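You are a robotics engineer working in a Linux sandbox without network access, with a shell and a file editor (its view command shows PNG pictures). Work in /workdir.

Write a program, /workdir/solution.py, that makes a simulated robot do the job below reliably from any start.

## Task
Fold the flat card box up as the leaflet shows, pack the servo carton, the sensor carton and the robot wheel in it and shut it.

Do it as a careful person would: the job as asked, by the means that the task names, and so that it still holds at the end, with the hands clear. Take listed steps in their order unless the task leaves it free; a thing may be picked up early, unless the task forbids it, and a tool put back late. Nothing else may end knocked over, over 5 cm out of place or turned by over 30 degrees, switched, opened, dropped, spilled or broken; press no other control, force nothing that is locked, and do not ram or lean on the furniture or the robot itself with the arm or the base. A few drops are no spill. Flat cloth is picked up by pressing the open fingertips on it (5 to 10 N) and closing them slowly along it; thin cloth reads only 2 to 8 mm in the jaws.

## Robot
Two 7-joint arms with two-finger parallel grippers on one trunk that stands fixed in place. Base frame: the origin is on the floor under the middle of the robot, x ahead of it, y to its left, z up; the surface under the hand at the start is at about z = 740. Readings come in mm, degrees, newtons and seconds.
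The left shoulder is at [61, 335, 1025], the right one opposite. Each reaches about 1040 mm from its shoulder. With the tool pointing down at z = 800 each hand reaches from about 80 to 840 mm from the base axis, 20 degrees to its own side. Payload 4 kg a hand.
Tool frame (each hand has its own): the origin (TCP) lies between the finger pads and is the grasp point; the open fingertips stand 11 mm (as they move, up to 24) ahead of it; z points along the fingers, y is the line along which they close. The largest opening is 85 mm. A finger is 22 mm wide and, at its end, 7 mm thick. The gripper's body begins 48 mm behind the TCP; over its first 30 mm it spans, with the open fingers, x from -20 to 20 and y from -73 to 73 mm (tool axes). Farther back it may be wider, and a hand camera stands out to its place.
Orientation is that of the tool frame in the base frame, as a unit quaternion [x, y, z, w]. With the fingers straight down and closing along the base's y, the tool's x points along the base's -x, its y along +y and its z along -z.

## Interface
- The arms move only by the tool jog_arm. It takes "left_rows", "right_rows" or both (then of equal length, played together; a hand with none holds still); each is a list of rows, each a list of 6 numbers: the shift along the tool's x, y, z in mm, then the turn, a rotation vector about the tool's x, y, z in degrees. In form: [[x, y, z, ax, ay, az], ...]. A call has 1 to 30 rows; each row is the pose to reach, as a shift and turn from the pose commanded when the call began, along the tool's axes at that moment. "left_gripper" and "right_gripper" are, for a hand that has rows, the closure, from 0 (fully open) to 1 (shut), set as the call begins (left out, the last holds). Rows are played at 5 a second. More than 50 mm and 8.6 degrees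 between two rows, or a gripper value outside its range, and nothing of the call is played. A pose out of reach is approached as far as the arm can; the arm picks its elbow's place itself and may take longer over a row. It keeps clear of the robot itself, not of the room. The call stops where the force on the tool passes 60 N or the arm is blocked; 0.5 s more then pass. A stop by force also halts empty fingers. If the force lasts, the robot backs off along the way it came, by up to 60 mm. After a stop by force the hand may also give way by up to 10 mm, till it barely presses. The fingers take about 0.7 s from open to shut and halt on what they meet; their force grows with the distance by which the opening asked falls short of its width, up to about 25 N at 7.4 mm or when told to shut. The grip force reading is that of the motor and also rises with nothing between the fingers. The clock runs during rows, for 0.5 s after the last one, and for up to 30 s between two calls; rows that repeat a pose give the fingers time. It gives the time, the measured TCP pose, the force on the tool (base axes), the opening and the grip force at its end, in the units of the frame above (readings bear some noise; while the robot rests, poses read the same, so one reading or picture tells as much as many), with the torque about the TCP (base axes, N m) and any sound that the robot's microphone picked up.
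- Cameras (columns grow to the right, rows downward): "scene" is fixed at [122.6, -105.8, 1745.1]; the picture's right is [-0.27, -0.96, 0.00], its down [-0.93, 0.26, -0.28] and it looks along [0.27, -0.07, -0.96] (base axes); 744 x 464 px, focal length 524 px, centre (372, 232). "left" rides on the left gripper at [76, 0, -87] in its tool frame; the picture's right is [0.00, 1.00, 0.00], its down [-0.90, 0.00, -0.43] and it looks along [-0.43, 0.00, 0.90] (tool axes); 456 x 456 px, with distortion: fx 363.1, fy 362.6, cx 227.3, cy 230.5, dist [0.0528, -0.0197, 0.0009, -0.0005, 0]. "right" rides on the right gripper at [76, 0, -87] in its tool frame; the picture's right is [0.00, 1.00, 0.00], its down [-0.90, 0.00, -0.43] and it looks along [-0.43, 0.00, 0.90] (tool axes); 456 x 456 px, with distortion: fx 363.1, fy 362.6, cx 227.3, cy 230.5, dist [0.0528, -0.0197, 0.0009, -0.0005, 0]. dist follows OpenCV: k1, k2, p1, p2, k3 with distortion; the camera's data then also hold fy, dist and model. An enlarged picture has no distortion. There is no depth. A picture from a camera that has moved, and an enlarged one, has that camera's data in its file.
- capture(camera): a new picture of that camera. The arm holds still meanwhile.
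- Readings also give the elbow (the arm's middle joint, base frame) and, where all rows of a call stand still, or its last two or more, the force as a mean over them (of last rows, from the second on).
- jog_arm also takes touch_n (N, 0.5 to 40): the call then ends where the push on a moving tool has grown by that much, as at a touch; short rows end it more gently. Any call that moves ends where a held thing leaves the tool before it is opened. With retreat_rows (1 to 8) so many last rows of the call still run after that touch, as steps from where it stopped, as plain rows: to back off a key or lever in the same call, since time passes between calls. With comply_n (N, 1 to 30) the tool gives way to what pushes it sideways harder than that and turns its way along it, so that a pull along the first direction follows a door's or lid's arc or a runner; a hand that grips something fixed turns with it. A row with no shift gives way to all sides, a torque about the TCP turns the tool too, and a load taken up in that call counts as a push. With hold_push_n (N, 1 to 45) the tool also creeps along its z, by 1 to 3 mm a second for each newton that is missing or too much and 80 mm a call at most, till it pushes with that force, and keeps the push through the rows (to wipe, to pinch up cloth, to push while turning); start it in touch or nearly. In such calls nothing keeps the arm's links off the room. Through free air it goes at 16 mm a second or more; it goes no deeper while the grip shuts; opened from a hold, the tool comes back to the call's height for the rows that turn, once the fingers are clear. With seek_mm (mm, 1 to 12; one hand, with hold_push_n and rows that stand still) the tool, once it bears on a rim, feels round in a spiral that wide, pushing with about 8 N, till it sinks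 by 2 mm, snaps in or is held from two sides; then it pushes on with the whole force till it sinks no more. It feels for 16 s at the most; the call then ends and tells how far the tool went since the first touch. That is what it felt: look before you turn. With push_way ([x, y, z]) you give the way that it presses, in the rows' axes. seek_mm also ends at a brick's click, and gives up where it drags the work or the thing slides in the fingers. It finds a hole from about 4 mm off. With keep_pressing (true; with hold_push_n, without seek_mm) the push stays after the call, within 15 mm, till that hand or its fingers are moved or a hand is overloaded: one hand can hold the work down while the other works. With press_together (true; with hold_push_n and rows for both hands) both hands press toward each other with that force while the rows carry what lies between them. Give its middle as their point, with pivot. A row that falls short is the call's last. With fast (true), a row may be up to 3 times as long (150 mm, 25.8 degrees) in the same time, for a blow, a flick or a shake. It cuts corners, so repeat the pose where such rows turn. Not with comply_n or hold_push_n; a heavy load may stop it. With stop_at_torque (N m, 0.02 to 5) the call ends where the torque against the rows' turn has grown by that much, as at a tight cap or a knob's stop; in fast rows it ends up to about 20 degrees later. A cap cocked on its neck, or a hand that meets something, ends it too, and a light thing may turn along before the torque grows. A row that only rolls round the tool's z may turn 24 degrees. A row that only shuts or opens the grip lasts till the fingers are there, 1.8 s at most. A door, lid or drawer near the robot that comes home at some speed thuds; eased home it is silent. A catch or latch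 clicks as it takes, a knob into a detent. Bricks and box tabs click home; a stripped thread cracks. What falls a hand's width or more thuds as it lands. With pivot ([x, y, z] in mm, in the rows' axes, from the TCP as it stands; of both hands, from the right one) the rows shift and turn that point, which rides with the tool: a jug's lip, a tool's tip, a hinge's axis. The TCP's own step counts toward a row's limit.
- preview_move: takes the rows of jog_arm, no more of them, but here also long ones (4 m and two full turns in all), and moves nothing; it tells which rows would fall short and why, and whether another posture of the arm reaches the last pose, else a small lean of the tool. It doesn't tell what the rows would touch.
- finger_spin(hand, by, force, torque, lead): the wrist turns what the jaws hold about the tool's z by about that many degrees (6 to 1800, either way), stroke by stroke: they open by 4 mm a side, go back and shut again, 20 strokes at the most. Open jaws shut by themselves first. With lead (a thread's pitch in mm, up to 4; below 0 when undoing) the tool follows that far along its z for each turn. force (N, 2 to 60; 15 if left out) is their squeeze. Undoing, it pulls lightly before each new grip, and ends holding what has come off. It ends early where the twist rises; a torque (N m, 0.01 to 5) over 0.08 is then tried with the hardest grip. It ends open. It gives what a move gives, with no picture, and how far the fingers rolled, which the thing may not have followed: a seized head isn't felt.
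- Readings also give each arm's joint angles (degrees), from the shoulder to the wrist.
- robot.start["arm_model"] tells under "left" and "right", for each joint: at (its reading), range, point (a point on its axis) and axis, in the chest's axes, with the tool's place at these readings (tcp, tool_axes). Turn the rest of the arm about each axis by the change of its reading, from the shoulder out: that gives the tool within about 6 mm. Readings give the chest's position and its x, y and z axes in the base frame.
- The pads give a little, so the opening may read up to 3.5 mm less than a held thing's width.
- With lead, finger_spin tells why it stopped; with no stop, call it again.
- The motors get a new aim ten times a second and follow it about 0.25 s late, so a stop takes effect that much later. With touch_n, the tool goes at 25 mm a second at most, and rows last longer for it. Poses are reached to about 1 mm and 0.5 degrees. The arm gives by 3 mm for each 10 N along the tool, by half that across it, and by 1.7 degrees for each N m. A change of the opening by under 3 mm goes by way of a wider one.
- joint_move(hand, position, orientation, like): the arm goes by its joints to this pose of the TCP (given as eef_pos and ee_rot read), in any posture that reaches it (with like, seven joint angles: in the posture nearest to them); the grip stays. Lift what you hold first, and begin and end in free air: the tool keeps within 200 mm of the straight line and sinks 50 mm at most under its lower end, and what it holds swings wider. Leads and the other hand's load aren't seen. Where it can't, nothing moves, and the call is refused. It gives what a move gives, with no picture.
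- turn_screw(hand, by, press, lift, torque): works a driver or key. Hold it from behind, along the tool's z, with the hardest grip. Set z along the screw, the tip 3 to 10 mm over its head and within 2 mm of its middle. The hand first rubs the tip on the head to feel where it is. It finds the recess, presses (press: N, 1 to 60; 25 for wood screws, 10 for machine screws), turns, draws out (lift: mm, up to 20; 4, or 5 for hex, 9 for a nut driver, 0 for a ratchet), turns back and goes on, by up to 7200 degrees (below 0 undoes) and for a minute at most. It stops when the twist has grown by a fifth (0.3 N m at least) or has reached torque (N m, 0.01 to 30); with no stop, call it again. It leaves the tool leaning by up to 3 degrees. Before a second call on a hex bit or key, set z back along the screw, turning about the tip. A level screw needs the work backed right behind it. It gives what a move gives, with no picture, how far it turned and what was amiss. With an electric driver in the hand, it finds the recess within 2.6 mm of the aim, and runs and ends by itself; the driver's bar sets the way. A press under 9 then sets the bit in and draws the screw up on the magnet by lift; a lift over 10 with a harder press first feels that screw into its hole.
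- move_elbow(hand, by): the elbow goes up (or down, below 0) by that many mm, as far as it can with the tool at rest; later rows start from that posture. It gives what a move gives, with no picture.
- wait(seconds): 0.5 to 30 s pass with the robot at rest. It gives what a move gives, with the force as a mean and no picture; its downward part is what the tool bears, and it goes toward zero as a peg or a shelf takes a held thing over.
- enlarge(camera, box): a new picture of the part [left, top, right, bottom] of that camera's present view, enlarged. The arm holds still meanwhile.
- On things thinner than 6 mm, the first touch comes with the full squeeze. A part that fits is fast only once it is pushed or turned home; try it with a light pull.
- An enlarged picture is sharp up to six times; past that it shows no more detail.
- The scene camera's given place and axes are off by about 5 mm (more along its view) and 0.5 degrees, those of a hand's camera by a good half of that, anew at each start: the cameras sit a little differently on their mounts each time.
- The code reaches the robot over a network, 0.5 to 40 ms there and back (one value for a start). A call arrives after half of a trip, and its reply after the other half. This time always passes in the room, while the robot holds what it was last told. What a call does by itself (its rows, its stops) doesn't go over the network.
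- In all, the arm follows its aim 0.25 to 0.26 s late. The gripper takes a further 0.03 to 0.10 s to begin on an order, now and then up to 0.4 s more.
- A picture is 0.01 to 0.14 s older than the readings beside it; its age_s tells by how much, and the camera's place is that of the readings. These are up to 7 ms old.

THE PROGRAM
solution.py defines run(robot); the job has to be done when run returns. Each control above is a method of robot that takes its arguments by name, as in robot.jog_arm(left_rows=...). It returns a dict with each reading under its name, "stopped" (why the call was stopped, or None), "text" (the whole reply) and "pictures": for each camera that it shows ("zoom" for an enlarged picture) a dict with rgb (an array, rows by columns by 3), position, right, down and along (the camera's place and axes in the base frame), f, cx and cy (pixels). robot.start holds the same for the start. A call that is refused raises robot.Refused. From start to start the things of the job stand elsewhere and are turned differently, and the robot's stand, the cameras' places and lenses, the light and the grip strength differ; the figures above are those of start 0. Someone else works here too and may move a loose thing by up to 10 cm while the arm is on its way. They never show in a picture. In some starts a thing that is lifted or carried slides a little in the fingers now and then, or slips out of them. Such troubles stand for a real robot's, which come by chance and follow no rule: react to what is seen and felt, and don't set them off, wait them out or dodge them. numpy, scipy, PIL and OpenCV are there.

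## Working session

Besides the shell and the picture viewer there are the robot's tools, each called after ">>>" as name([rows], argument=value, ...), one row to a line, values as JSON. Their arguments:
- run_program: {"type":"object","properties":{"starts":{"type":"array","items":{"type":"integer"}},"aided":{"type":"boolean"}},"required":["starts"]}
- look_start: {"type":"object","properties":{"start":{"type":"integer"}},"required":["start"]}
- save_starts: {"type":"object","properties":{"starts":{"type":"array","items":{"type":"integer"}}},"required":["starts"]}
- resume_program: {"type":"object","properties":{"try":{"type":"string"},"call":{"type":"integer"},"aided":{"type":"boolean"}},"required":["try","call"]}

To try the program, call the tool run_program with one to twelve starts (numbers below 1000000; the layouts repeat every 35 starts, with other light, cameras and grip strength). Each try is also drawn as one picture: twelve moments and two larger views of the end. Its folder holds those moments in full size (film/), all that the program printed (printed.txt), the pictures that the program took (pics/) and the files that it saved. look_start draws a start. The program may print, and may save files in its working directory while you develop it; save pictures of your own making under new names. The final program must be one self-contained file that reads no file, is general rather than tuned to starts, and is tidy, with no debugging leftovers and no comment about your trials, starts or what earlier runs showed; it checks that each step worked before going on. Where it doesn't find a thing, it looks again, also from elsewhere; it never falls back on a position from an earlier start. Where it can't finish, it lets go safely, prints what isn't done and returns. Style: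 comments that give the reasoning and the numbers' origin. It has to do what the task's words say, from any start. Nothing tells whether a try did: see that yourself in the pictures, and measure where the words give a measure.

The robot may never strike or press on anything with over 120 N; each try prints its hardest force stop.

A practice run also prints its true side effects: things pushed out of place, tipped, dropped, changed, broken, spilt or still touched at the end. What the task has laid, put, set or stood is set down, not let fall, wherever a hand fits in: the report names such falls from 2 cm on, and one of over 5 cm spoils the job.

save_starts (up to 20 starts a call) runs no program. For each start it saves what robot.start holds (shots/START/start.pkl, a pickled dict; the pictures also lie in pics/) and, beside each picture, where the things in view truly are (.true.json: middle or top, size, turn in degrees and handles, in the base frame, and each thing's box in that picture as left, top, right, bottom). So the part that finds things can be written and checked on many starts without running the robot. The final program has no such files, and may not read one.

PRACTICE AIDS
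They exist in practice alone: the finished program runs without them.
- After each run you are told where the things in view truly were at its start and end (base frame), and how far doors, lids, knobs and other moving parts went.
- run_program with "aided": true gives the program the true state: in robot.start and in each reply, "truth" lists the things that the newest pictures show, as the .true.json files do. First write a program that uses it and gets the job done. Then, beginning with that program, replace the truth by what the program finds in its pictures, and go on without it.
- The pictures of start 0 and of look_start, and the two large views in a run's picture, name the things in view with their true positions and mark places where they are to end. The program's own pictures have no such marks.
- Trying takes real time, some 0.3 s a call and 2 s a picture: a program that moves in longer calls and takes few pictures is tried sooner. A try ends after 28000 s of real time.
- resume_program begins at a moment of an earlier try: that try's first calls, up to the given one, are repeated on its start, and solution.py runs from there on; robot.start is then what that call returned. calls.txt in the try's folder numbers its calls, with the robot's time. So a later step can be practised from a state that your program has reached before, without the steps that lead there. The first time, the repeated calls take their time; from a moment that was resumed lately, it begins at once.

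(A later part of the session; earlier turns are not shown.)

```bash
cd /workdir; cat runs/050_start22/printed.txt | head -30 | cut -c1-220; sed -n 1,110p runs/050_start22/log.txt | cut -c1-190 | sed 's/fw [0-9]*\/[0-9]* wt.*ffe [0-9]*\/[0-9]*//'
```

```text
#363 t712 DROPPED servo carton (-62, -25) -> [-62. -27.  15.] {'size': [58.0, 44.0, 24.0], 'yaw': 89.0, 'tilt': 0}
#368 t717 Trying to pack servo carton: the held thing left the tool.
#388 t748 Trying to pack servo carton: the fingers met something beside the servo carton.
#412 t771 Trying to pack servo carton: the fingers met something beside the servo carton.
#432 t792 Trying to pack servo carton: the fingers met something beside the servo carton.
#453 t814 Trying to pack servo carton: the fingers met something beside the servo carton.
#453 t814 RESULT servo carton (-62, -25, 0) False
#470 t838 Trying to pack sensor carton: the fingers missed the sensor carton.
#486 t868 DROPPED sensor carton (-112, -40) -> [-161.4  -58.    10. ] {'size': [62.0, 36.0, 20.0], 'yaw': -86.0, 'tilt': 180}
#491 t873 Trying to pack sensor carton: the held thing left the tool.
#510 t906 RESULT sensor carton (-112, -40, 20) True
#526 t926 Trying to unpack: the fingers met something beside the sensor carton.
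#542 t945 Trying to unpack: the fingers met something beside the sensor carton.
#558 t965 Trying to unpack: the fingers met something beside the sensor carton.
#574 t985 Trying to unpack: the fingers met something beside the sensor carton.
#590 t1005 Trying to unpack: the fingers met something beside the sensor carton.
#605 t1025 DROPPED robot wheel (-58, -44) -> [-57.2 -44.5  37. ] {'size': [55.0, 55.0, 20.0], 'yaw': -135.0, 'tilt': 0}
#610 t1030 Trying to pack robot wheel: the held thing left the tool.
#634 t1070 RESULT robot wheel (-58, -44, 0) True
#649 t1096 Trying to unpack: the robot wheel does not lie where it should.
#665 t1115 Trying to unpack: the fingers met something beside the robot wheel.
#681 t1135 Trying to unpack: the fingers met something beside the robot wheel.
#697 t1154 Trying to unpack: the fingers met something beside the robot wheel.
#713 t1172 Trying to unpack: the fingers met something beside the robot wheel.
#750 t1253 Trying to pack servo carton: the servo carton is not in sight.
#783 t1338 Trying to pack servo carton: the servo carton is not in sight.
#816 t1420 Trying to pack servo carton: the servo carton is not in sight.
#849 t1503 Trying to pack servo carton: the servo carton is not in sight.
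#882 t1585 Trying to pack servo carton: the servo carton is not in sight.
#882 t1585 RESULT servo carton (-80, -40, 20) False
== look pose [375.7  12.4 178.9] err [ 0.3 -0.4 -0.1] q 1.0  ser[
##### pack the parts
#347 t681 hover<stand_by L[ -0.1 -99.6 230.6] F[-0.2 -0.1 -0.1] w85 R[ -0.2 231.1 229.8] F[0.1 0.2 0.4] w84
== look pose [375.5  12.2 178.9] err [ 0.5 -0.1 -0.1] q 1.0  ser[
#350 t682 hover<stand_by L[ -0.3 -99.8 230.6] F[ 0.   0.  -0.1] w85 R[ -0.3 230.9 229.8] F[0.1 0.1 0.1] w84
== look pose [375.5  12.2 178.9] err [ 0.5 -0.1 -0.1] q 1.0  ser[
IN SIGHT set()
#353 t683 withdraw<approach L[ -0.3 -99.8 230.6] F[-0.6 -0.1  0.3] w85
#354 t695 swing<approach L[ -98.9 -172.9  229.9] F[-0.1 -0.2  0.4] w85 [  4  23 -22  90   9  69  93] bw 36
#355 t697 approach<bring L[-334.3 -179.3  113.8] F[-0.4 -0.7  0.7] w85
#356 t698 stay<sees L[-334.1 -179.2  113.7] F[-0.1 -0.1  0.1] w85
== sees pose [375.5  12.2 178.9] err [ 0.5 -0.1 -0.1] q 1.0 
#358 t699 take<bring L[-336.  -180.1   58.6] F[-1.3 -1.5  0.5] w59
#359 t702 take<bring L[-339.1 -180.2    3.5] F[-0.4  0.3  0.1] w59
#360 t703 stay<take L[-339.2 -180.2    3.6] F[-0.   0.   0.1] w44
#361 t708 carry<_c L[-62.6 -26.7  79.4] F[-0.6 -0.4 -1.3] w44
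#362 t710 stay<_c L[-62.3 -26.6  79.4] F[ 0.  -0.2  0.1] w52
#363 t712 stay<_c L[-62.3 -26.6  79.3] F[ 0.1 -0.   0. ] w0
!!! DROPPED servo carton (-62, -25) -> [-62. -27.  15.] {'size': [58.0, 44.0, 24.0], 'yaw': 89.0, 'tilt': 0}
#364 t714 stay<bring L[-62.3 -26.6  79.3] F[-0.1 -0.1  0.2] w54
#365 t714 lift<bring L[-62.  -26.4 116.4] F[ 0.3 -0.4  0. ] w54
#366 t716 stay<sees L[-62.1 -26.7 116.2] F[ 0.2 -0.2  0.1] w85
== sees pose [375.5  12.2 178.9] err [ 0.5 -0.1 -0.1] q 1.0 
#368 t717 withdraw<bring L[-61.3 -27.3 230.8] F[-0.3  0.3 -0.8] w85
!!! Trying to pack servo carton: the held thing left the tool.
#369 t718 hover<stand_by L[   1.8 -101.2  232. ] F[0.3 0.4 0.4] w85 R[ -0.4 230.9 229.7] F[-0.4 -0.7  0.1] w84
#370 t728 swing<hover L[  -0.1 -100.2  229.8] F[ 0.8  0.  -0.2] w85 [  20   15  -17  100    5   66 -128]
== look pose [375.5  12.1 178.9] err [ 0.5 -0.1 -0.1] q 1.0  ser[
IN SIGHT {'servo carton'}
#373 t729 withdraw<approach L[  -0.2 -100.3  229.7] F[0.1 0.2 0.3] w85
#374 t730 swing<approach L[-62.3 -24.3 229.7] F[ 0.5 -0.8  0.7] w85 [  26   27  -19   83    9   72 -134]
#375 t732 approach<bring L[-59.6 -24.3 114.8] F[0.3 0.6 0. ] w85
#376 t732 stay<sees L[-59.8 -24.8 114.7] F[-0.1  0.1 -0.2] w85
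== sees pose [375.5  12.1 178.9] err [ 0.5 -0.1 -0.1] q 1.0 
#378 t734 take<bring L[-61.1 -26.1  60.6] F[-0.9  0.3 -0.9] w58
#379 t735 take<bring L[-61.1 -27.2  49.2] F[ 0.  -0.7 -0.1] w58 stopped in row 1 (left hand): the force on the tool changed by as much as was asked; the commanded pose now lies on the row's 
#380 t736 lift<draw_out L[-61.7 -26.5 117.4] F[ 0.2  0.2 -0.7] w58
#381 t737 draw_out<take L[-63.9 -24.8  81. ] F[-0.2 -0.1 -1. ] w0
#382 t740 draw_out<take L[-64.4 -23.5  26.5] F[ 0.1 -0.6  0.9] w0 stopped in row 2 (left hand): the force on the tool changed by as much as was asked; the commanded pose now lies on the row'
#383 t742 draw_out<take L[-36.9 -26.1  26.8] F[-1.9  0.1  5.3] w0 box[15.5 -0.6  0.1]
#384 t743 lift<draw_out L[-35.3 -24.6 115.2] F[-0.5  1.2  0.5] w0 box[15.5 -0.6  0.1]
#385 t745 stay<bring L[-35.3 -24.8 115.1] F[-0.1 -0.   0.1] w54 box[15.5 -0.6  0.1]
#386 t746 stay<sees L[-35.3 -24.8 115.1] F[0.1 0.  0. ] w85 box[15.5 -0.6  0.1]
== sees pose [375.5  12.1 178.9] err [-15.5   0.6  -0.1] q 1.0 
#388 t748 withdraw<bring L[-34.3 -29.3 229.9] F[-0.2 -0.5  0. ] w85 box[15.5 -0.6  0.1]
!!! Trying to pack servo carton: the fingers met something beside the servo carton.
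#389 t749 hover<stand_by L[   1.2 -101.5  229.4] F[-0.3 -1.6  0.1] w85 R[ -0.4 230.9 229.7] F[ 0.  -0.8 -0.1] w84 box[15.5 -0.6  0.1]
#390 t749 swing<hover L[ -0.1 -99.9 230.1] F[ 0.2 -0.1  0.5] w85 [  19   15  -19  100    5   66 -129] box[15.5 -0.6  0.1]
== look pose [359.2  10.7 179.4] err [0.8 2.3 0.4] q 1.0  ser[-0.
#393 t750 hover<stand_by L[   0.1 -101.   229.9] F[-0.1 -0.5  0.1] w85 R[-14.6 229.3 229.8] F[-0.4 -0.3  0. ] w84 box[-0.8 -2.3 -0.4]
#394 t751 swing<hover L[  -0.1 -100.   229.9] F[0.1 0.  0.2] w85 [  20   13  -20  103    5   65 -131] box[-0.8 -2.3 -0.4]
== look pose [359.1  11.3 179.7] err [0.9 1.7 0.7] q 0.97 
IN SIGHT {'servo carton'}
#397 t752 withdraw<approach L[ -0.6 -99.4 229.9] F[0.  0.1 0.1] w85
#398 t754 swing<approach L[-63. -25. 230.] F[ 0.2 -0.2  0.7] w85 [  27   25  -19   85    8   71 -135]
#399 t755 approach<bring L[-63.3 -26.4 117.4] F[0.1 0.3 0.1] w85
#400 t756 stay<sees L[-63.3 -26.6 117.6] F[ 0.2  0.1 -0.2] w85
== sees pose [359.1  11.3 179.7] err [0.9 1.7 0.7] q 0.97 
#402 t757 take<bring L[-62.4 -25.2  60.9] F[ 0.5  0.6 -0.3] w58
#403 t758 take<bring L[-62.4 -25.3  49.5] F[ 0.8 -0.9  2. ] w58 stopped in row 1 (left hand): the force on the tool changed by as much as was asked; the commanded pose now lies on the row's 
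#404 t759 lift<draw_out L[-62.8 -26.5 117.2] F[-0.2  0.3  0.4] w58
#405 t760 draw_out<take L[-61.3 -26.4  80.2] F[-0.2  0.3 -1. ] w0
#406 t763 draw_out<take L[-59.4 -27.7  26.6] F[ 1.  -0.5  0.1] w0 stopped in row 2 (left hand): the force on the tool changed by as much as was asked; the commanded pose now lies on the row'
#407 t765 draw_out<take L[-39.8 -26.3  26.9] F[-1.1  0.7  4.4] w0 bw 35 box[10.1 -0.6  0.3]
#408 t766 lift<draw_out L[-39.5 -26.4 117.6] F[0.9 0.  0.8] w0 box[10.1 -0.6  0.3]
#409 t768 stay<bring L[-39.4 -26.3 117.5] F[ 0.   0.1 -0.1] w54 box[10.1 -0.6  0.3]
#410 t770 stay<sees L[-39.4 -26.3 117.5] F[ 0.1  0.1 -0.1] w85 box[10.1 -0.6  0.3]
== sees pose [359.1  11.3 179.7] err [-10.1   0.6  -0.3] q 0.97 
#412 t771 withdraw<bring L[-39.6 -29.4 230.8] F[ 0.7 -0.7  0.3] w85 box[10.1 -0.6  0.3]
!!! Trying to pack servo carton: the fingers met something beside the servo carton.
#413 t772 hover<stand_by L[  -1.3 -101.9  230.9] F[-0.4 -0.  -0.2] w85 R[-13.6 229.9 229.7] F[-0.5  0.2 -0.4] w84 box[10.1 -0.6  0.3]
#414 t773 swing<hover L[  -0.2 -100.1  230. ] F[-0.4  0.5  0.7] w85 [  21   13  -18  102    4   65 -130] box[10.1 -0.6  0.3]
== look pose [348.   11.  179.8] err [ 1.   1.  -0.2] q 0.88 
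IN SIGHT {'servo carton'}
#417 t774 withdraw<approach L[ -11.7 -100.5  230.1] F[0.1 0.  0.1] w85
#418 t775 swing<approach L[-62.4 -24.7 229.6] F[0.7 0.4 0.2] w85 [  27   24  -20   87    8   71 -137]
#419 t776 approach<bring L[-63.3 -23.3 115.5] F[-0.7  0.4  0.6] w85
#420 t777 stay<sees L[-63.4 -23.8 116.1] F[-0.  -0.3 -0. ] w85
== sees pose [348.   11.  179.8] err [ 1.   1.  -0.2] q 0.88 
#422 t778 take<bring L[-61.8 -25.7  61.6] F[0.1 0.1 0.9] w58
#423 t780 take<bring L[-61.6 -26.7  49.7] F[ 0.1 -0.1  1.3] w58 stopped in row 1 (left hand): the force on the tool changed by as much as was asked; the commanded pose now lies on the row's 
#424 t781 lift<draw_out L[-59.8 -26.7 117.7] F[0.4 0.  0.4] w58
#425 t782 draw_out<take L[-59.  -25.2  81.6] F[-0.1  0.1 -0.6] w0
#426 t785 draw_out<take L[-59.6 -23.4  26.9] F[-0.   0.3  0.8] w0 stopped in row 2 (left hand): the force on the tool changed by as much as was asked; the commanded pose now lies on the row'
#427 t787 draw_out<take L[-39.8 -27.3  26.9] F[-3.2 -0.5  6.5] w0 bw 34 box[11.  -1.   0.2]
#428 t788 lift<draw_out L[-39.7 -29.1 117.9] F[-0.6 -0.5 -0.7] w0 lid -1 box[11.  -1.   0.2]
#429 t790 stay<bring L[-40.  -29.1 118.3] F[ 0.2 -0.1 -0.1] w54 box[11.  -1.   0.2]
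#430 t791 stay<sees L[-40.  -29.1 118.3] F[-0.  0. -0.] w85 box[11.  -1.   0.2]
== sees pose [348.   11.  179.8] err [-11.    1.   -0.2] q 0.88 
#432 t792 withdraw<bring L[-39.1 -30.5 227.8] F[ 0.  -1.2  0.2] w85 box[11.  -1.   0.2]
!!! Trying to pack servo carton: the fingers met something beside the servo carton.
#433 t794 hover<stand_by L[  -3.5 -102.7  231. ] F[ 0.7 -0.4 -0.1] w85 R[ -1.1 229.6 229. ] F[0.3 0.3 0.8] w84 box[11.  -1.   0.2]
#434 t794 swing<hover L[  -0.1 -100.5  229.8] F[-0.3 -0.4 -0.1] w85 [  20   12  -21  104    4   65 -131] box[11.  -1.   0.2]
#435 t795 swing<hover R[ -0.4 229.7 230.1] F[ 0.  -0.2 -0.1] w84 [   2    5  -21  112    2   63 -114] box[11.  -1.   0.2]
== look pose [336.6  11.3 180.1] err [0.4 0.7 0.1] q 0.87 
IN SIGHT {'servo carton'}
#438 t796 withdraw<approach L[ -11.9 -100.   229.9] F[0.  0.  0.2] w85
#439 t798 swing<approach L[-62.4 -24.5 229.5] F[0.4 0.1 0.1] w85 [  27   23  -20   89    8   69 -138]
#440 t799 approach<bring L[-61.6 -24.7 114.9] F[-0.4  0.   0.7] w85
#441 t800 stay<sees L[-61.5 -24.9 114.9] F[ 0.2 -0.   0. ] w85
== sees pose [336.6  11.3 180.1] err [0.4 0.7 0.1] q 0.87 
#443 t801 take<bring L[-59.2 -23.5  59. ] F[-0.9 -0.3  0.9] w58
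#444 t802 take<bring L[-60.6 -23.5  49.8] F[ 0.7 -0.   0.4] w58 stopped in row 1 (left hand): the force on the tool changed by as much as was asked; the commanded pose now lies on the row's 
#445 t803 lift<draw_out L[-60.6 -26.9 114.6] F[-0.4 -0.3  0. ] w58
#446 t804 draw_out<take L[-61.3 -27.   78.9] F[-0.4 -0.  -0.6] w0
#447 t807 draw_out<take L[-58.9 -28.7  26.8] F[ 0.3 -0.8  2.6] w0 stopped in row 2 (left hand): the force on the tool changed by as much as was asked; the commanded pose now lies on the row'
#448 t809 draw_out<take L[-41.2 -24.7  26.7] F[-2.1  0.1  3. ] w0 box[8.7 1.3 0.9]
#449 t810 lift<draw_out L[-41.5 -24.8 116.2] F[-0.4 -0.3  0.3] w0 box[8.7 1.3 0.9]
#450 t812 stay<bring L[-41.4 -24.7 116.1] F[ 0.1 -0.  -0.1] w54 box[8.7 1.3 0.9]
#451 t813 stay<sees L[-41.4 -24.7 116.1] F[-0.   0.   0.1] w85 box[8.7 1.3 0.9]
```

View /workdir/runs/050_start22/film.png

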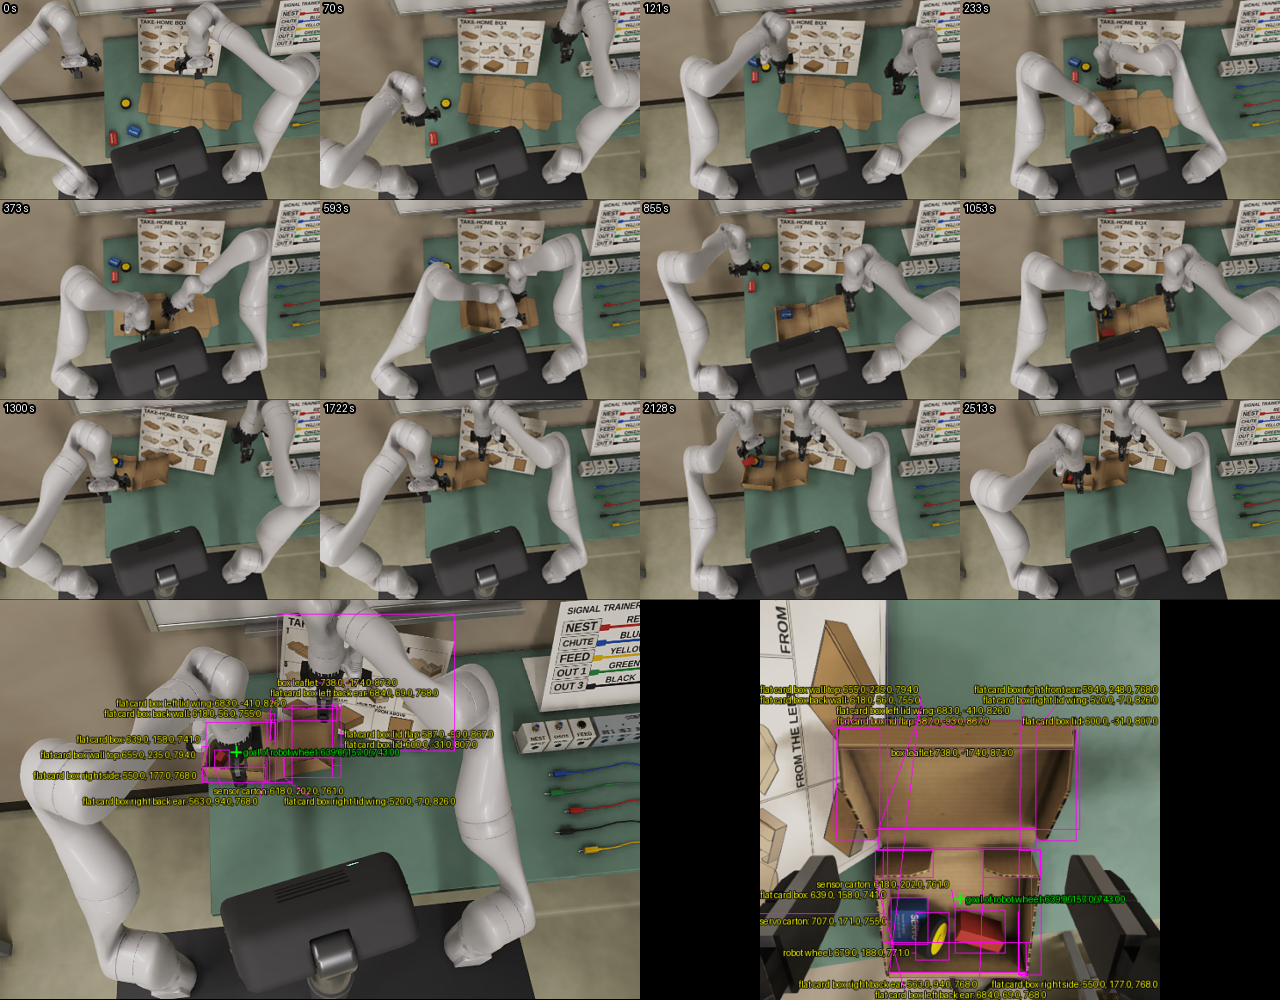

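```bash
cd /workdir
f(){ grep -E "^#($1) |^!!!" runs/050_start22/log.txt | awk -v a=$2 -v b=$3 '/^#/{n=substr($1,2)+0} n>=a&&n<=b' | cut -c1-135; }
f '[0-9]+' 455 470 | grep -E "take|!!!"; f '[0-9]+' 500 526 | grep -E "take|set_down|carry|!!!|draw";  f '[0-9]+' 620 668 | grep -E "take|set_down|carry|!!!|draw|stay"; grep -E "^== (look|sees)" runs/050_start22/log.txt | sed -n '14,16p' | cut -c1-260
```

```text
#463 t827 take<bring L[-295.8 -176.7   60.4] F[ 0.4 -0.2  0.4] w51
#464 t830 take<bring L[-297.2 -176.6    4.3] F[-0.6 -0.6  0. ] w51
#465 t832 stay<take L[-297.1 -176.6    4.1] F[-0.3 -0.1  0.1] w0
!!! Trying to pack sensor carton: the fingers missed the sensor carton.
#501 t889 take<bring L[-163.2  -56.2   60.9] F[ 0.3 -0.1  0.5] w50
#502 t892 take<bring L[-161.9  -59.4    5.5] F[ 0.3  0.4 -0.3] w50
#503 t894 stay<take L[-161.9  -59.7    6.9] F[0.  0.  0.3] w36
#504 t896 carry<_c L[ 36.1 -27.7  81.5] F[-0.1 -0.6  0.9] w36
#505 t900 set_down<bring L[ 36.6 -29.2   9.9] F[ 0.8 -0.4  0.1] w36 stopped in row 3 (left hand): the force on the tool changed by as m
#510 t906 withdraw<bring L[ 40.8 -26.7 231.4] F[-0.  -0.4 -0.1] w85
!!! RESULT sensor carton (-112, -40, 20) True
#511 t906 withdraw<approach L[ 40.9 -26.6 230.9] F[ 0.  -0.1  0.2] w85
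#516 t910 take<bring L[ 39.8 -28.   61.3] F[-1.1 -0.8 -0.5] w50
#517 t913 take<bring L[ 37.9 -25.8   7. ] F[-0.5  0.1  0.4] w50 stopped in row 2 (left hand): the force on the tool changed by as much 
#518 t915 lift<draw_out L[ 36.2 -28.8 118. ] F[-0.3  0.  -1. ] w50
#519 t916 draw_out<take L[ 36.  -28.5  80.5] F[-0.1 -0.  -0.6] w0
#520 t919 draw_out<take L[ 35.2 -28.1  22.9] F[ 0.4 -0.5  1.8] w0 stopped in row 2 (left hand): the force on the tool changed by as muc
#521 t920 draw_out<take L[ 37.2 -27.6  23. ] F[-0.9 -1.7  2.6] w0
#522 t922 lift<draw_out L[ 38.5 -30.2 116.4] F[-0.4  0.2 -0.3] w0
#526 t926 withdraw<bring L[ 39.5 -30.2 228.2] F[-0.3 -0.4 -0.3] w85
!!! Trying to unpack: the fingers met something beside the sensor carton.
#620 t1045 withdraw<approach L[-66.1 -76.8 232.1] F[ 0.5 -1.2  0. ] w85
#623 t1049 stay<sees L[-53.8 -48.8 116.6] F[ 0.1  0.2 -0.1] w85
#625 t1050 take<bring L[-59.8 -51.9  60.8] F[ 0.9 -0.3 -0.3] w69
#626 t1053 take<bring L[-58.9 -53.7   5.8] F[ 0.6  0.6 -0.3] w69 fs 90
#627 t1059 stay<take L[-58.8 -53.8   6.6] F[-0.1 -0.1  0. ] w57 fs 89 box[ 6.4 -0.3  0.3]
#628 t1061 carry<_c L[-1.2 38.7 79. ] F[-0.1  0.6 -2.8] w57 box[62.6 93.   1.3]
#629 t1065 set_down<bring L[-0.7 36.6  6.4] F[ 0.6 -1.   0. ] w57 box[63.6 91.   1.3] stopped in row 3 (left hand): the force on the to
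#630 t1066 stay<bring L[-1.  35.5  6.5] F[ 0.1  0.1 -0.1] w68 box[63.6 91.   1.3]
#632 t1068 stay<sees L[ -2.   37.1 117.1] F[ 0.   0.  -0.1] w85 box[63.6 91.   1.3]
#634 t1070 withdraw<bring L[ -3.2  40.1 230.9] F[-0.3 -0.5 -0.5] w85 box[63.6 91.   1.3]
!!! RESULT robot wheel (-58, -44, 0) True
#635 t1070 withdraw<approach L[ -2.9  40.1 230.5] F[-0.1 -0.5 -0.1] w85 box[63.6 91.   1.3]
#638 t1073 stay<sees L[ -1.9  35.8 116.7] F[-0.2  0.1  0. ] w85 box[63.6 91.   1.3]
#640 t1074 take<bring L[-1.  38.  61.8] F[0.  0.6 0. ] w69 box[63.6 91.   1.3]
#641 t1077 take<bring L[-1.9 39.8  3.6] F[-0.2  0.2 -0.1] w69 box[63.6 91.   1.3]
#642 t1084 stay<take L[-2.  39.5  3.8] F[-0.1  0.1  0.1] w57 fs 90 box[63.6 89.   0.3]
#643 t1088 carry<_c L[-389.1 -174.2   27.6] F[ 2.6 -1.5  1. ] w58 bw 35 fs 89 til 1 box[-320.3 -132.1   -4.7]
#644 t1090 set_down<bring L[-388.5 -174.8   10. ] F[ 4.1 -2.   1.8] w58 bw 36 til 8 box[-320.4 -130.9   -4.7] stopped in row 1 (left ha
#645 t1092 stay<bring L[-388.4 -175.1   10.2] F[ 0.4 -0.3 -0.1] w68 bw 31 til 0 box[-312.4 -141.2  -10.7]
#647 t1094 stay<sees L[-392.8 -175.3  117.3] F[ 0.  -0.4 -0. ] w85 box[-315.5 -144.1  -12.7]
#649 t1096 withdraw<bring L[-154.7 -170.   227.3] F[ 0.1 -0.4 -1.1] w85 lid -2 box[-315.5 -144.1  -12.7]
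!!! Trying to unpack: the robot wheel does not lie where it should.
#650 t1097 withdraw<approach L[-155.4 -169.8  227.3] F[-0.1  0.1  0.2] w85 box[-315.5 -144.1  -12.7]
#653 t1101 stay<sees L[-376.  -176.9  116.7] F[ 0.  -0.2 -0. ] w85 box[-315.5 -144.1  -12.7]
#655 t1102 take<bring L[-377.4 -176.7   63.3] F[-0.2  0.6  0.5] w69 box[-315.5 -144.1  -12.7]
#656 t1104 take<bring L[-377.3 -176.1   46.3] F[ 1.6 -0.9  2.5] w70 box[-315.5 -144.1  -12.7] stopped in row 1 (left hand): the force o
#657 t1105 lift<draw_out L[-377.4 -177.5  115.7] F[-0.6 -0.7  0.1] w69 box[-315.5 -144.1  -12.7]
#658 t1106 draw_out<take L[-377.9 -180.7   79.8] F[-0.3  0.  -0.7] w0 box[-315.5 -144.1  -12.7]
#659 t1108 draw_out<take L[-380.2 -178.8   46.7] F[-0.1 -0.2  0.9] w0 box[-315.5 -144.1  -12.7] stopped in row 2 (left hand): the force
#660 t1109 draw_out<take L[-377.8 -178.    46.9] F[-2.7 -0.9  4.7] w0 box[-314.5 -144.1  -12.7]
#661 t1110 lift<draw_out L[-372.2 -176.4  117.3] F[-1.   0.1  0.5] w0 box[-314.5 -144.1  -12.7]
#662 t1112 stay<bring L[-373.1 -177.3  117.7] F[0.  0.1 0.1] w66 box[-314.5 -144.1  -12.7]
#663 t1113 stay<sees L[-373.1 -177.3  117.8] F[-0.1  0.  -0.3] w85 box[-314.5 -144.1  -12.7]
#665 t1115 withdraw<bring L[-152.5 -181.9  231.3] F[ 0.2 -0.9  0.2] w85 box[-314.5 -144.1  -12.7]
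!!! Trying to unpack: the fingers met something beside the robot wheel.
#666 t1116 withdraw<approach L[-152.9 -181.7  231. ] F[ 0.  -0.1  0.3] w85 box[-314.5 -144.1  -12.7]
== sees pose [348.   11.  179.8] err [ 1.   1.  -0.2] q 0.88 fw 90/90 wt 89/91 iw 90/88 bw 36/35 fla 68/68 ns 92/91 nw 101/100 nbe 91/89 nfe 89/90 fs 90/89 fw 100/100 fbe 91/89 ffe 91/90
== sees pose [348.   11.  179.8] err [-11.    1.   -0.2] q 0.88 fw 90/90 wt 89/91 iw 90/88 bw 36/34 fla 68/68 ns 92/91 nw 101/100 nbe 91/89 nfe 89/90 fs 90/89 fw 100/100 fbe 91/89 ffe 91/90
== look pose [336.6  11.3 180.1] err [0.4 0.7 0.1] q 0.87 fw 90/90 wt 89/91 iw 90/88 bw 36/34 fla 68/68 ns 92/91 nw 101/100 nbe 91/89 nfe 89/90 fs 90/89 fw 100/100 fbe 91/89 ffe 91/90
```

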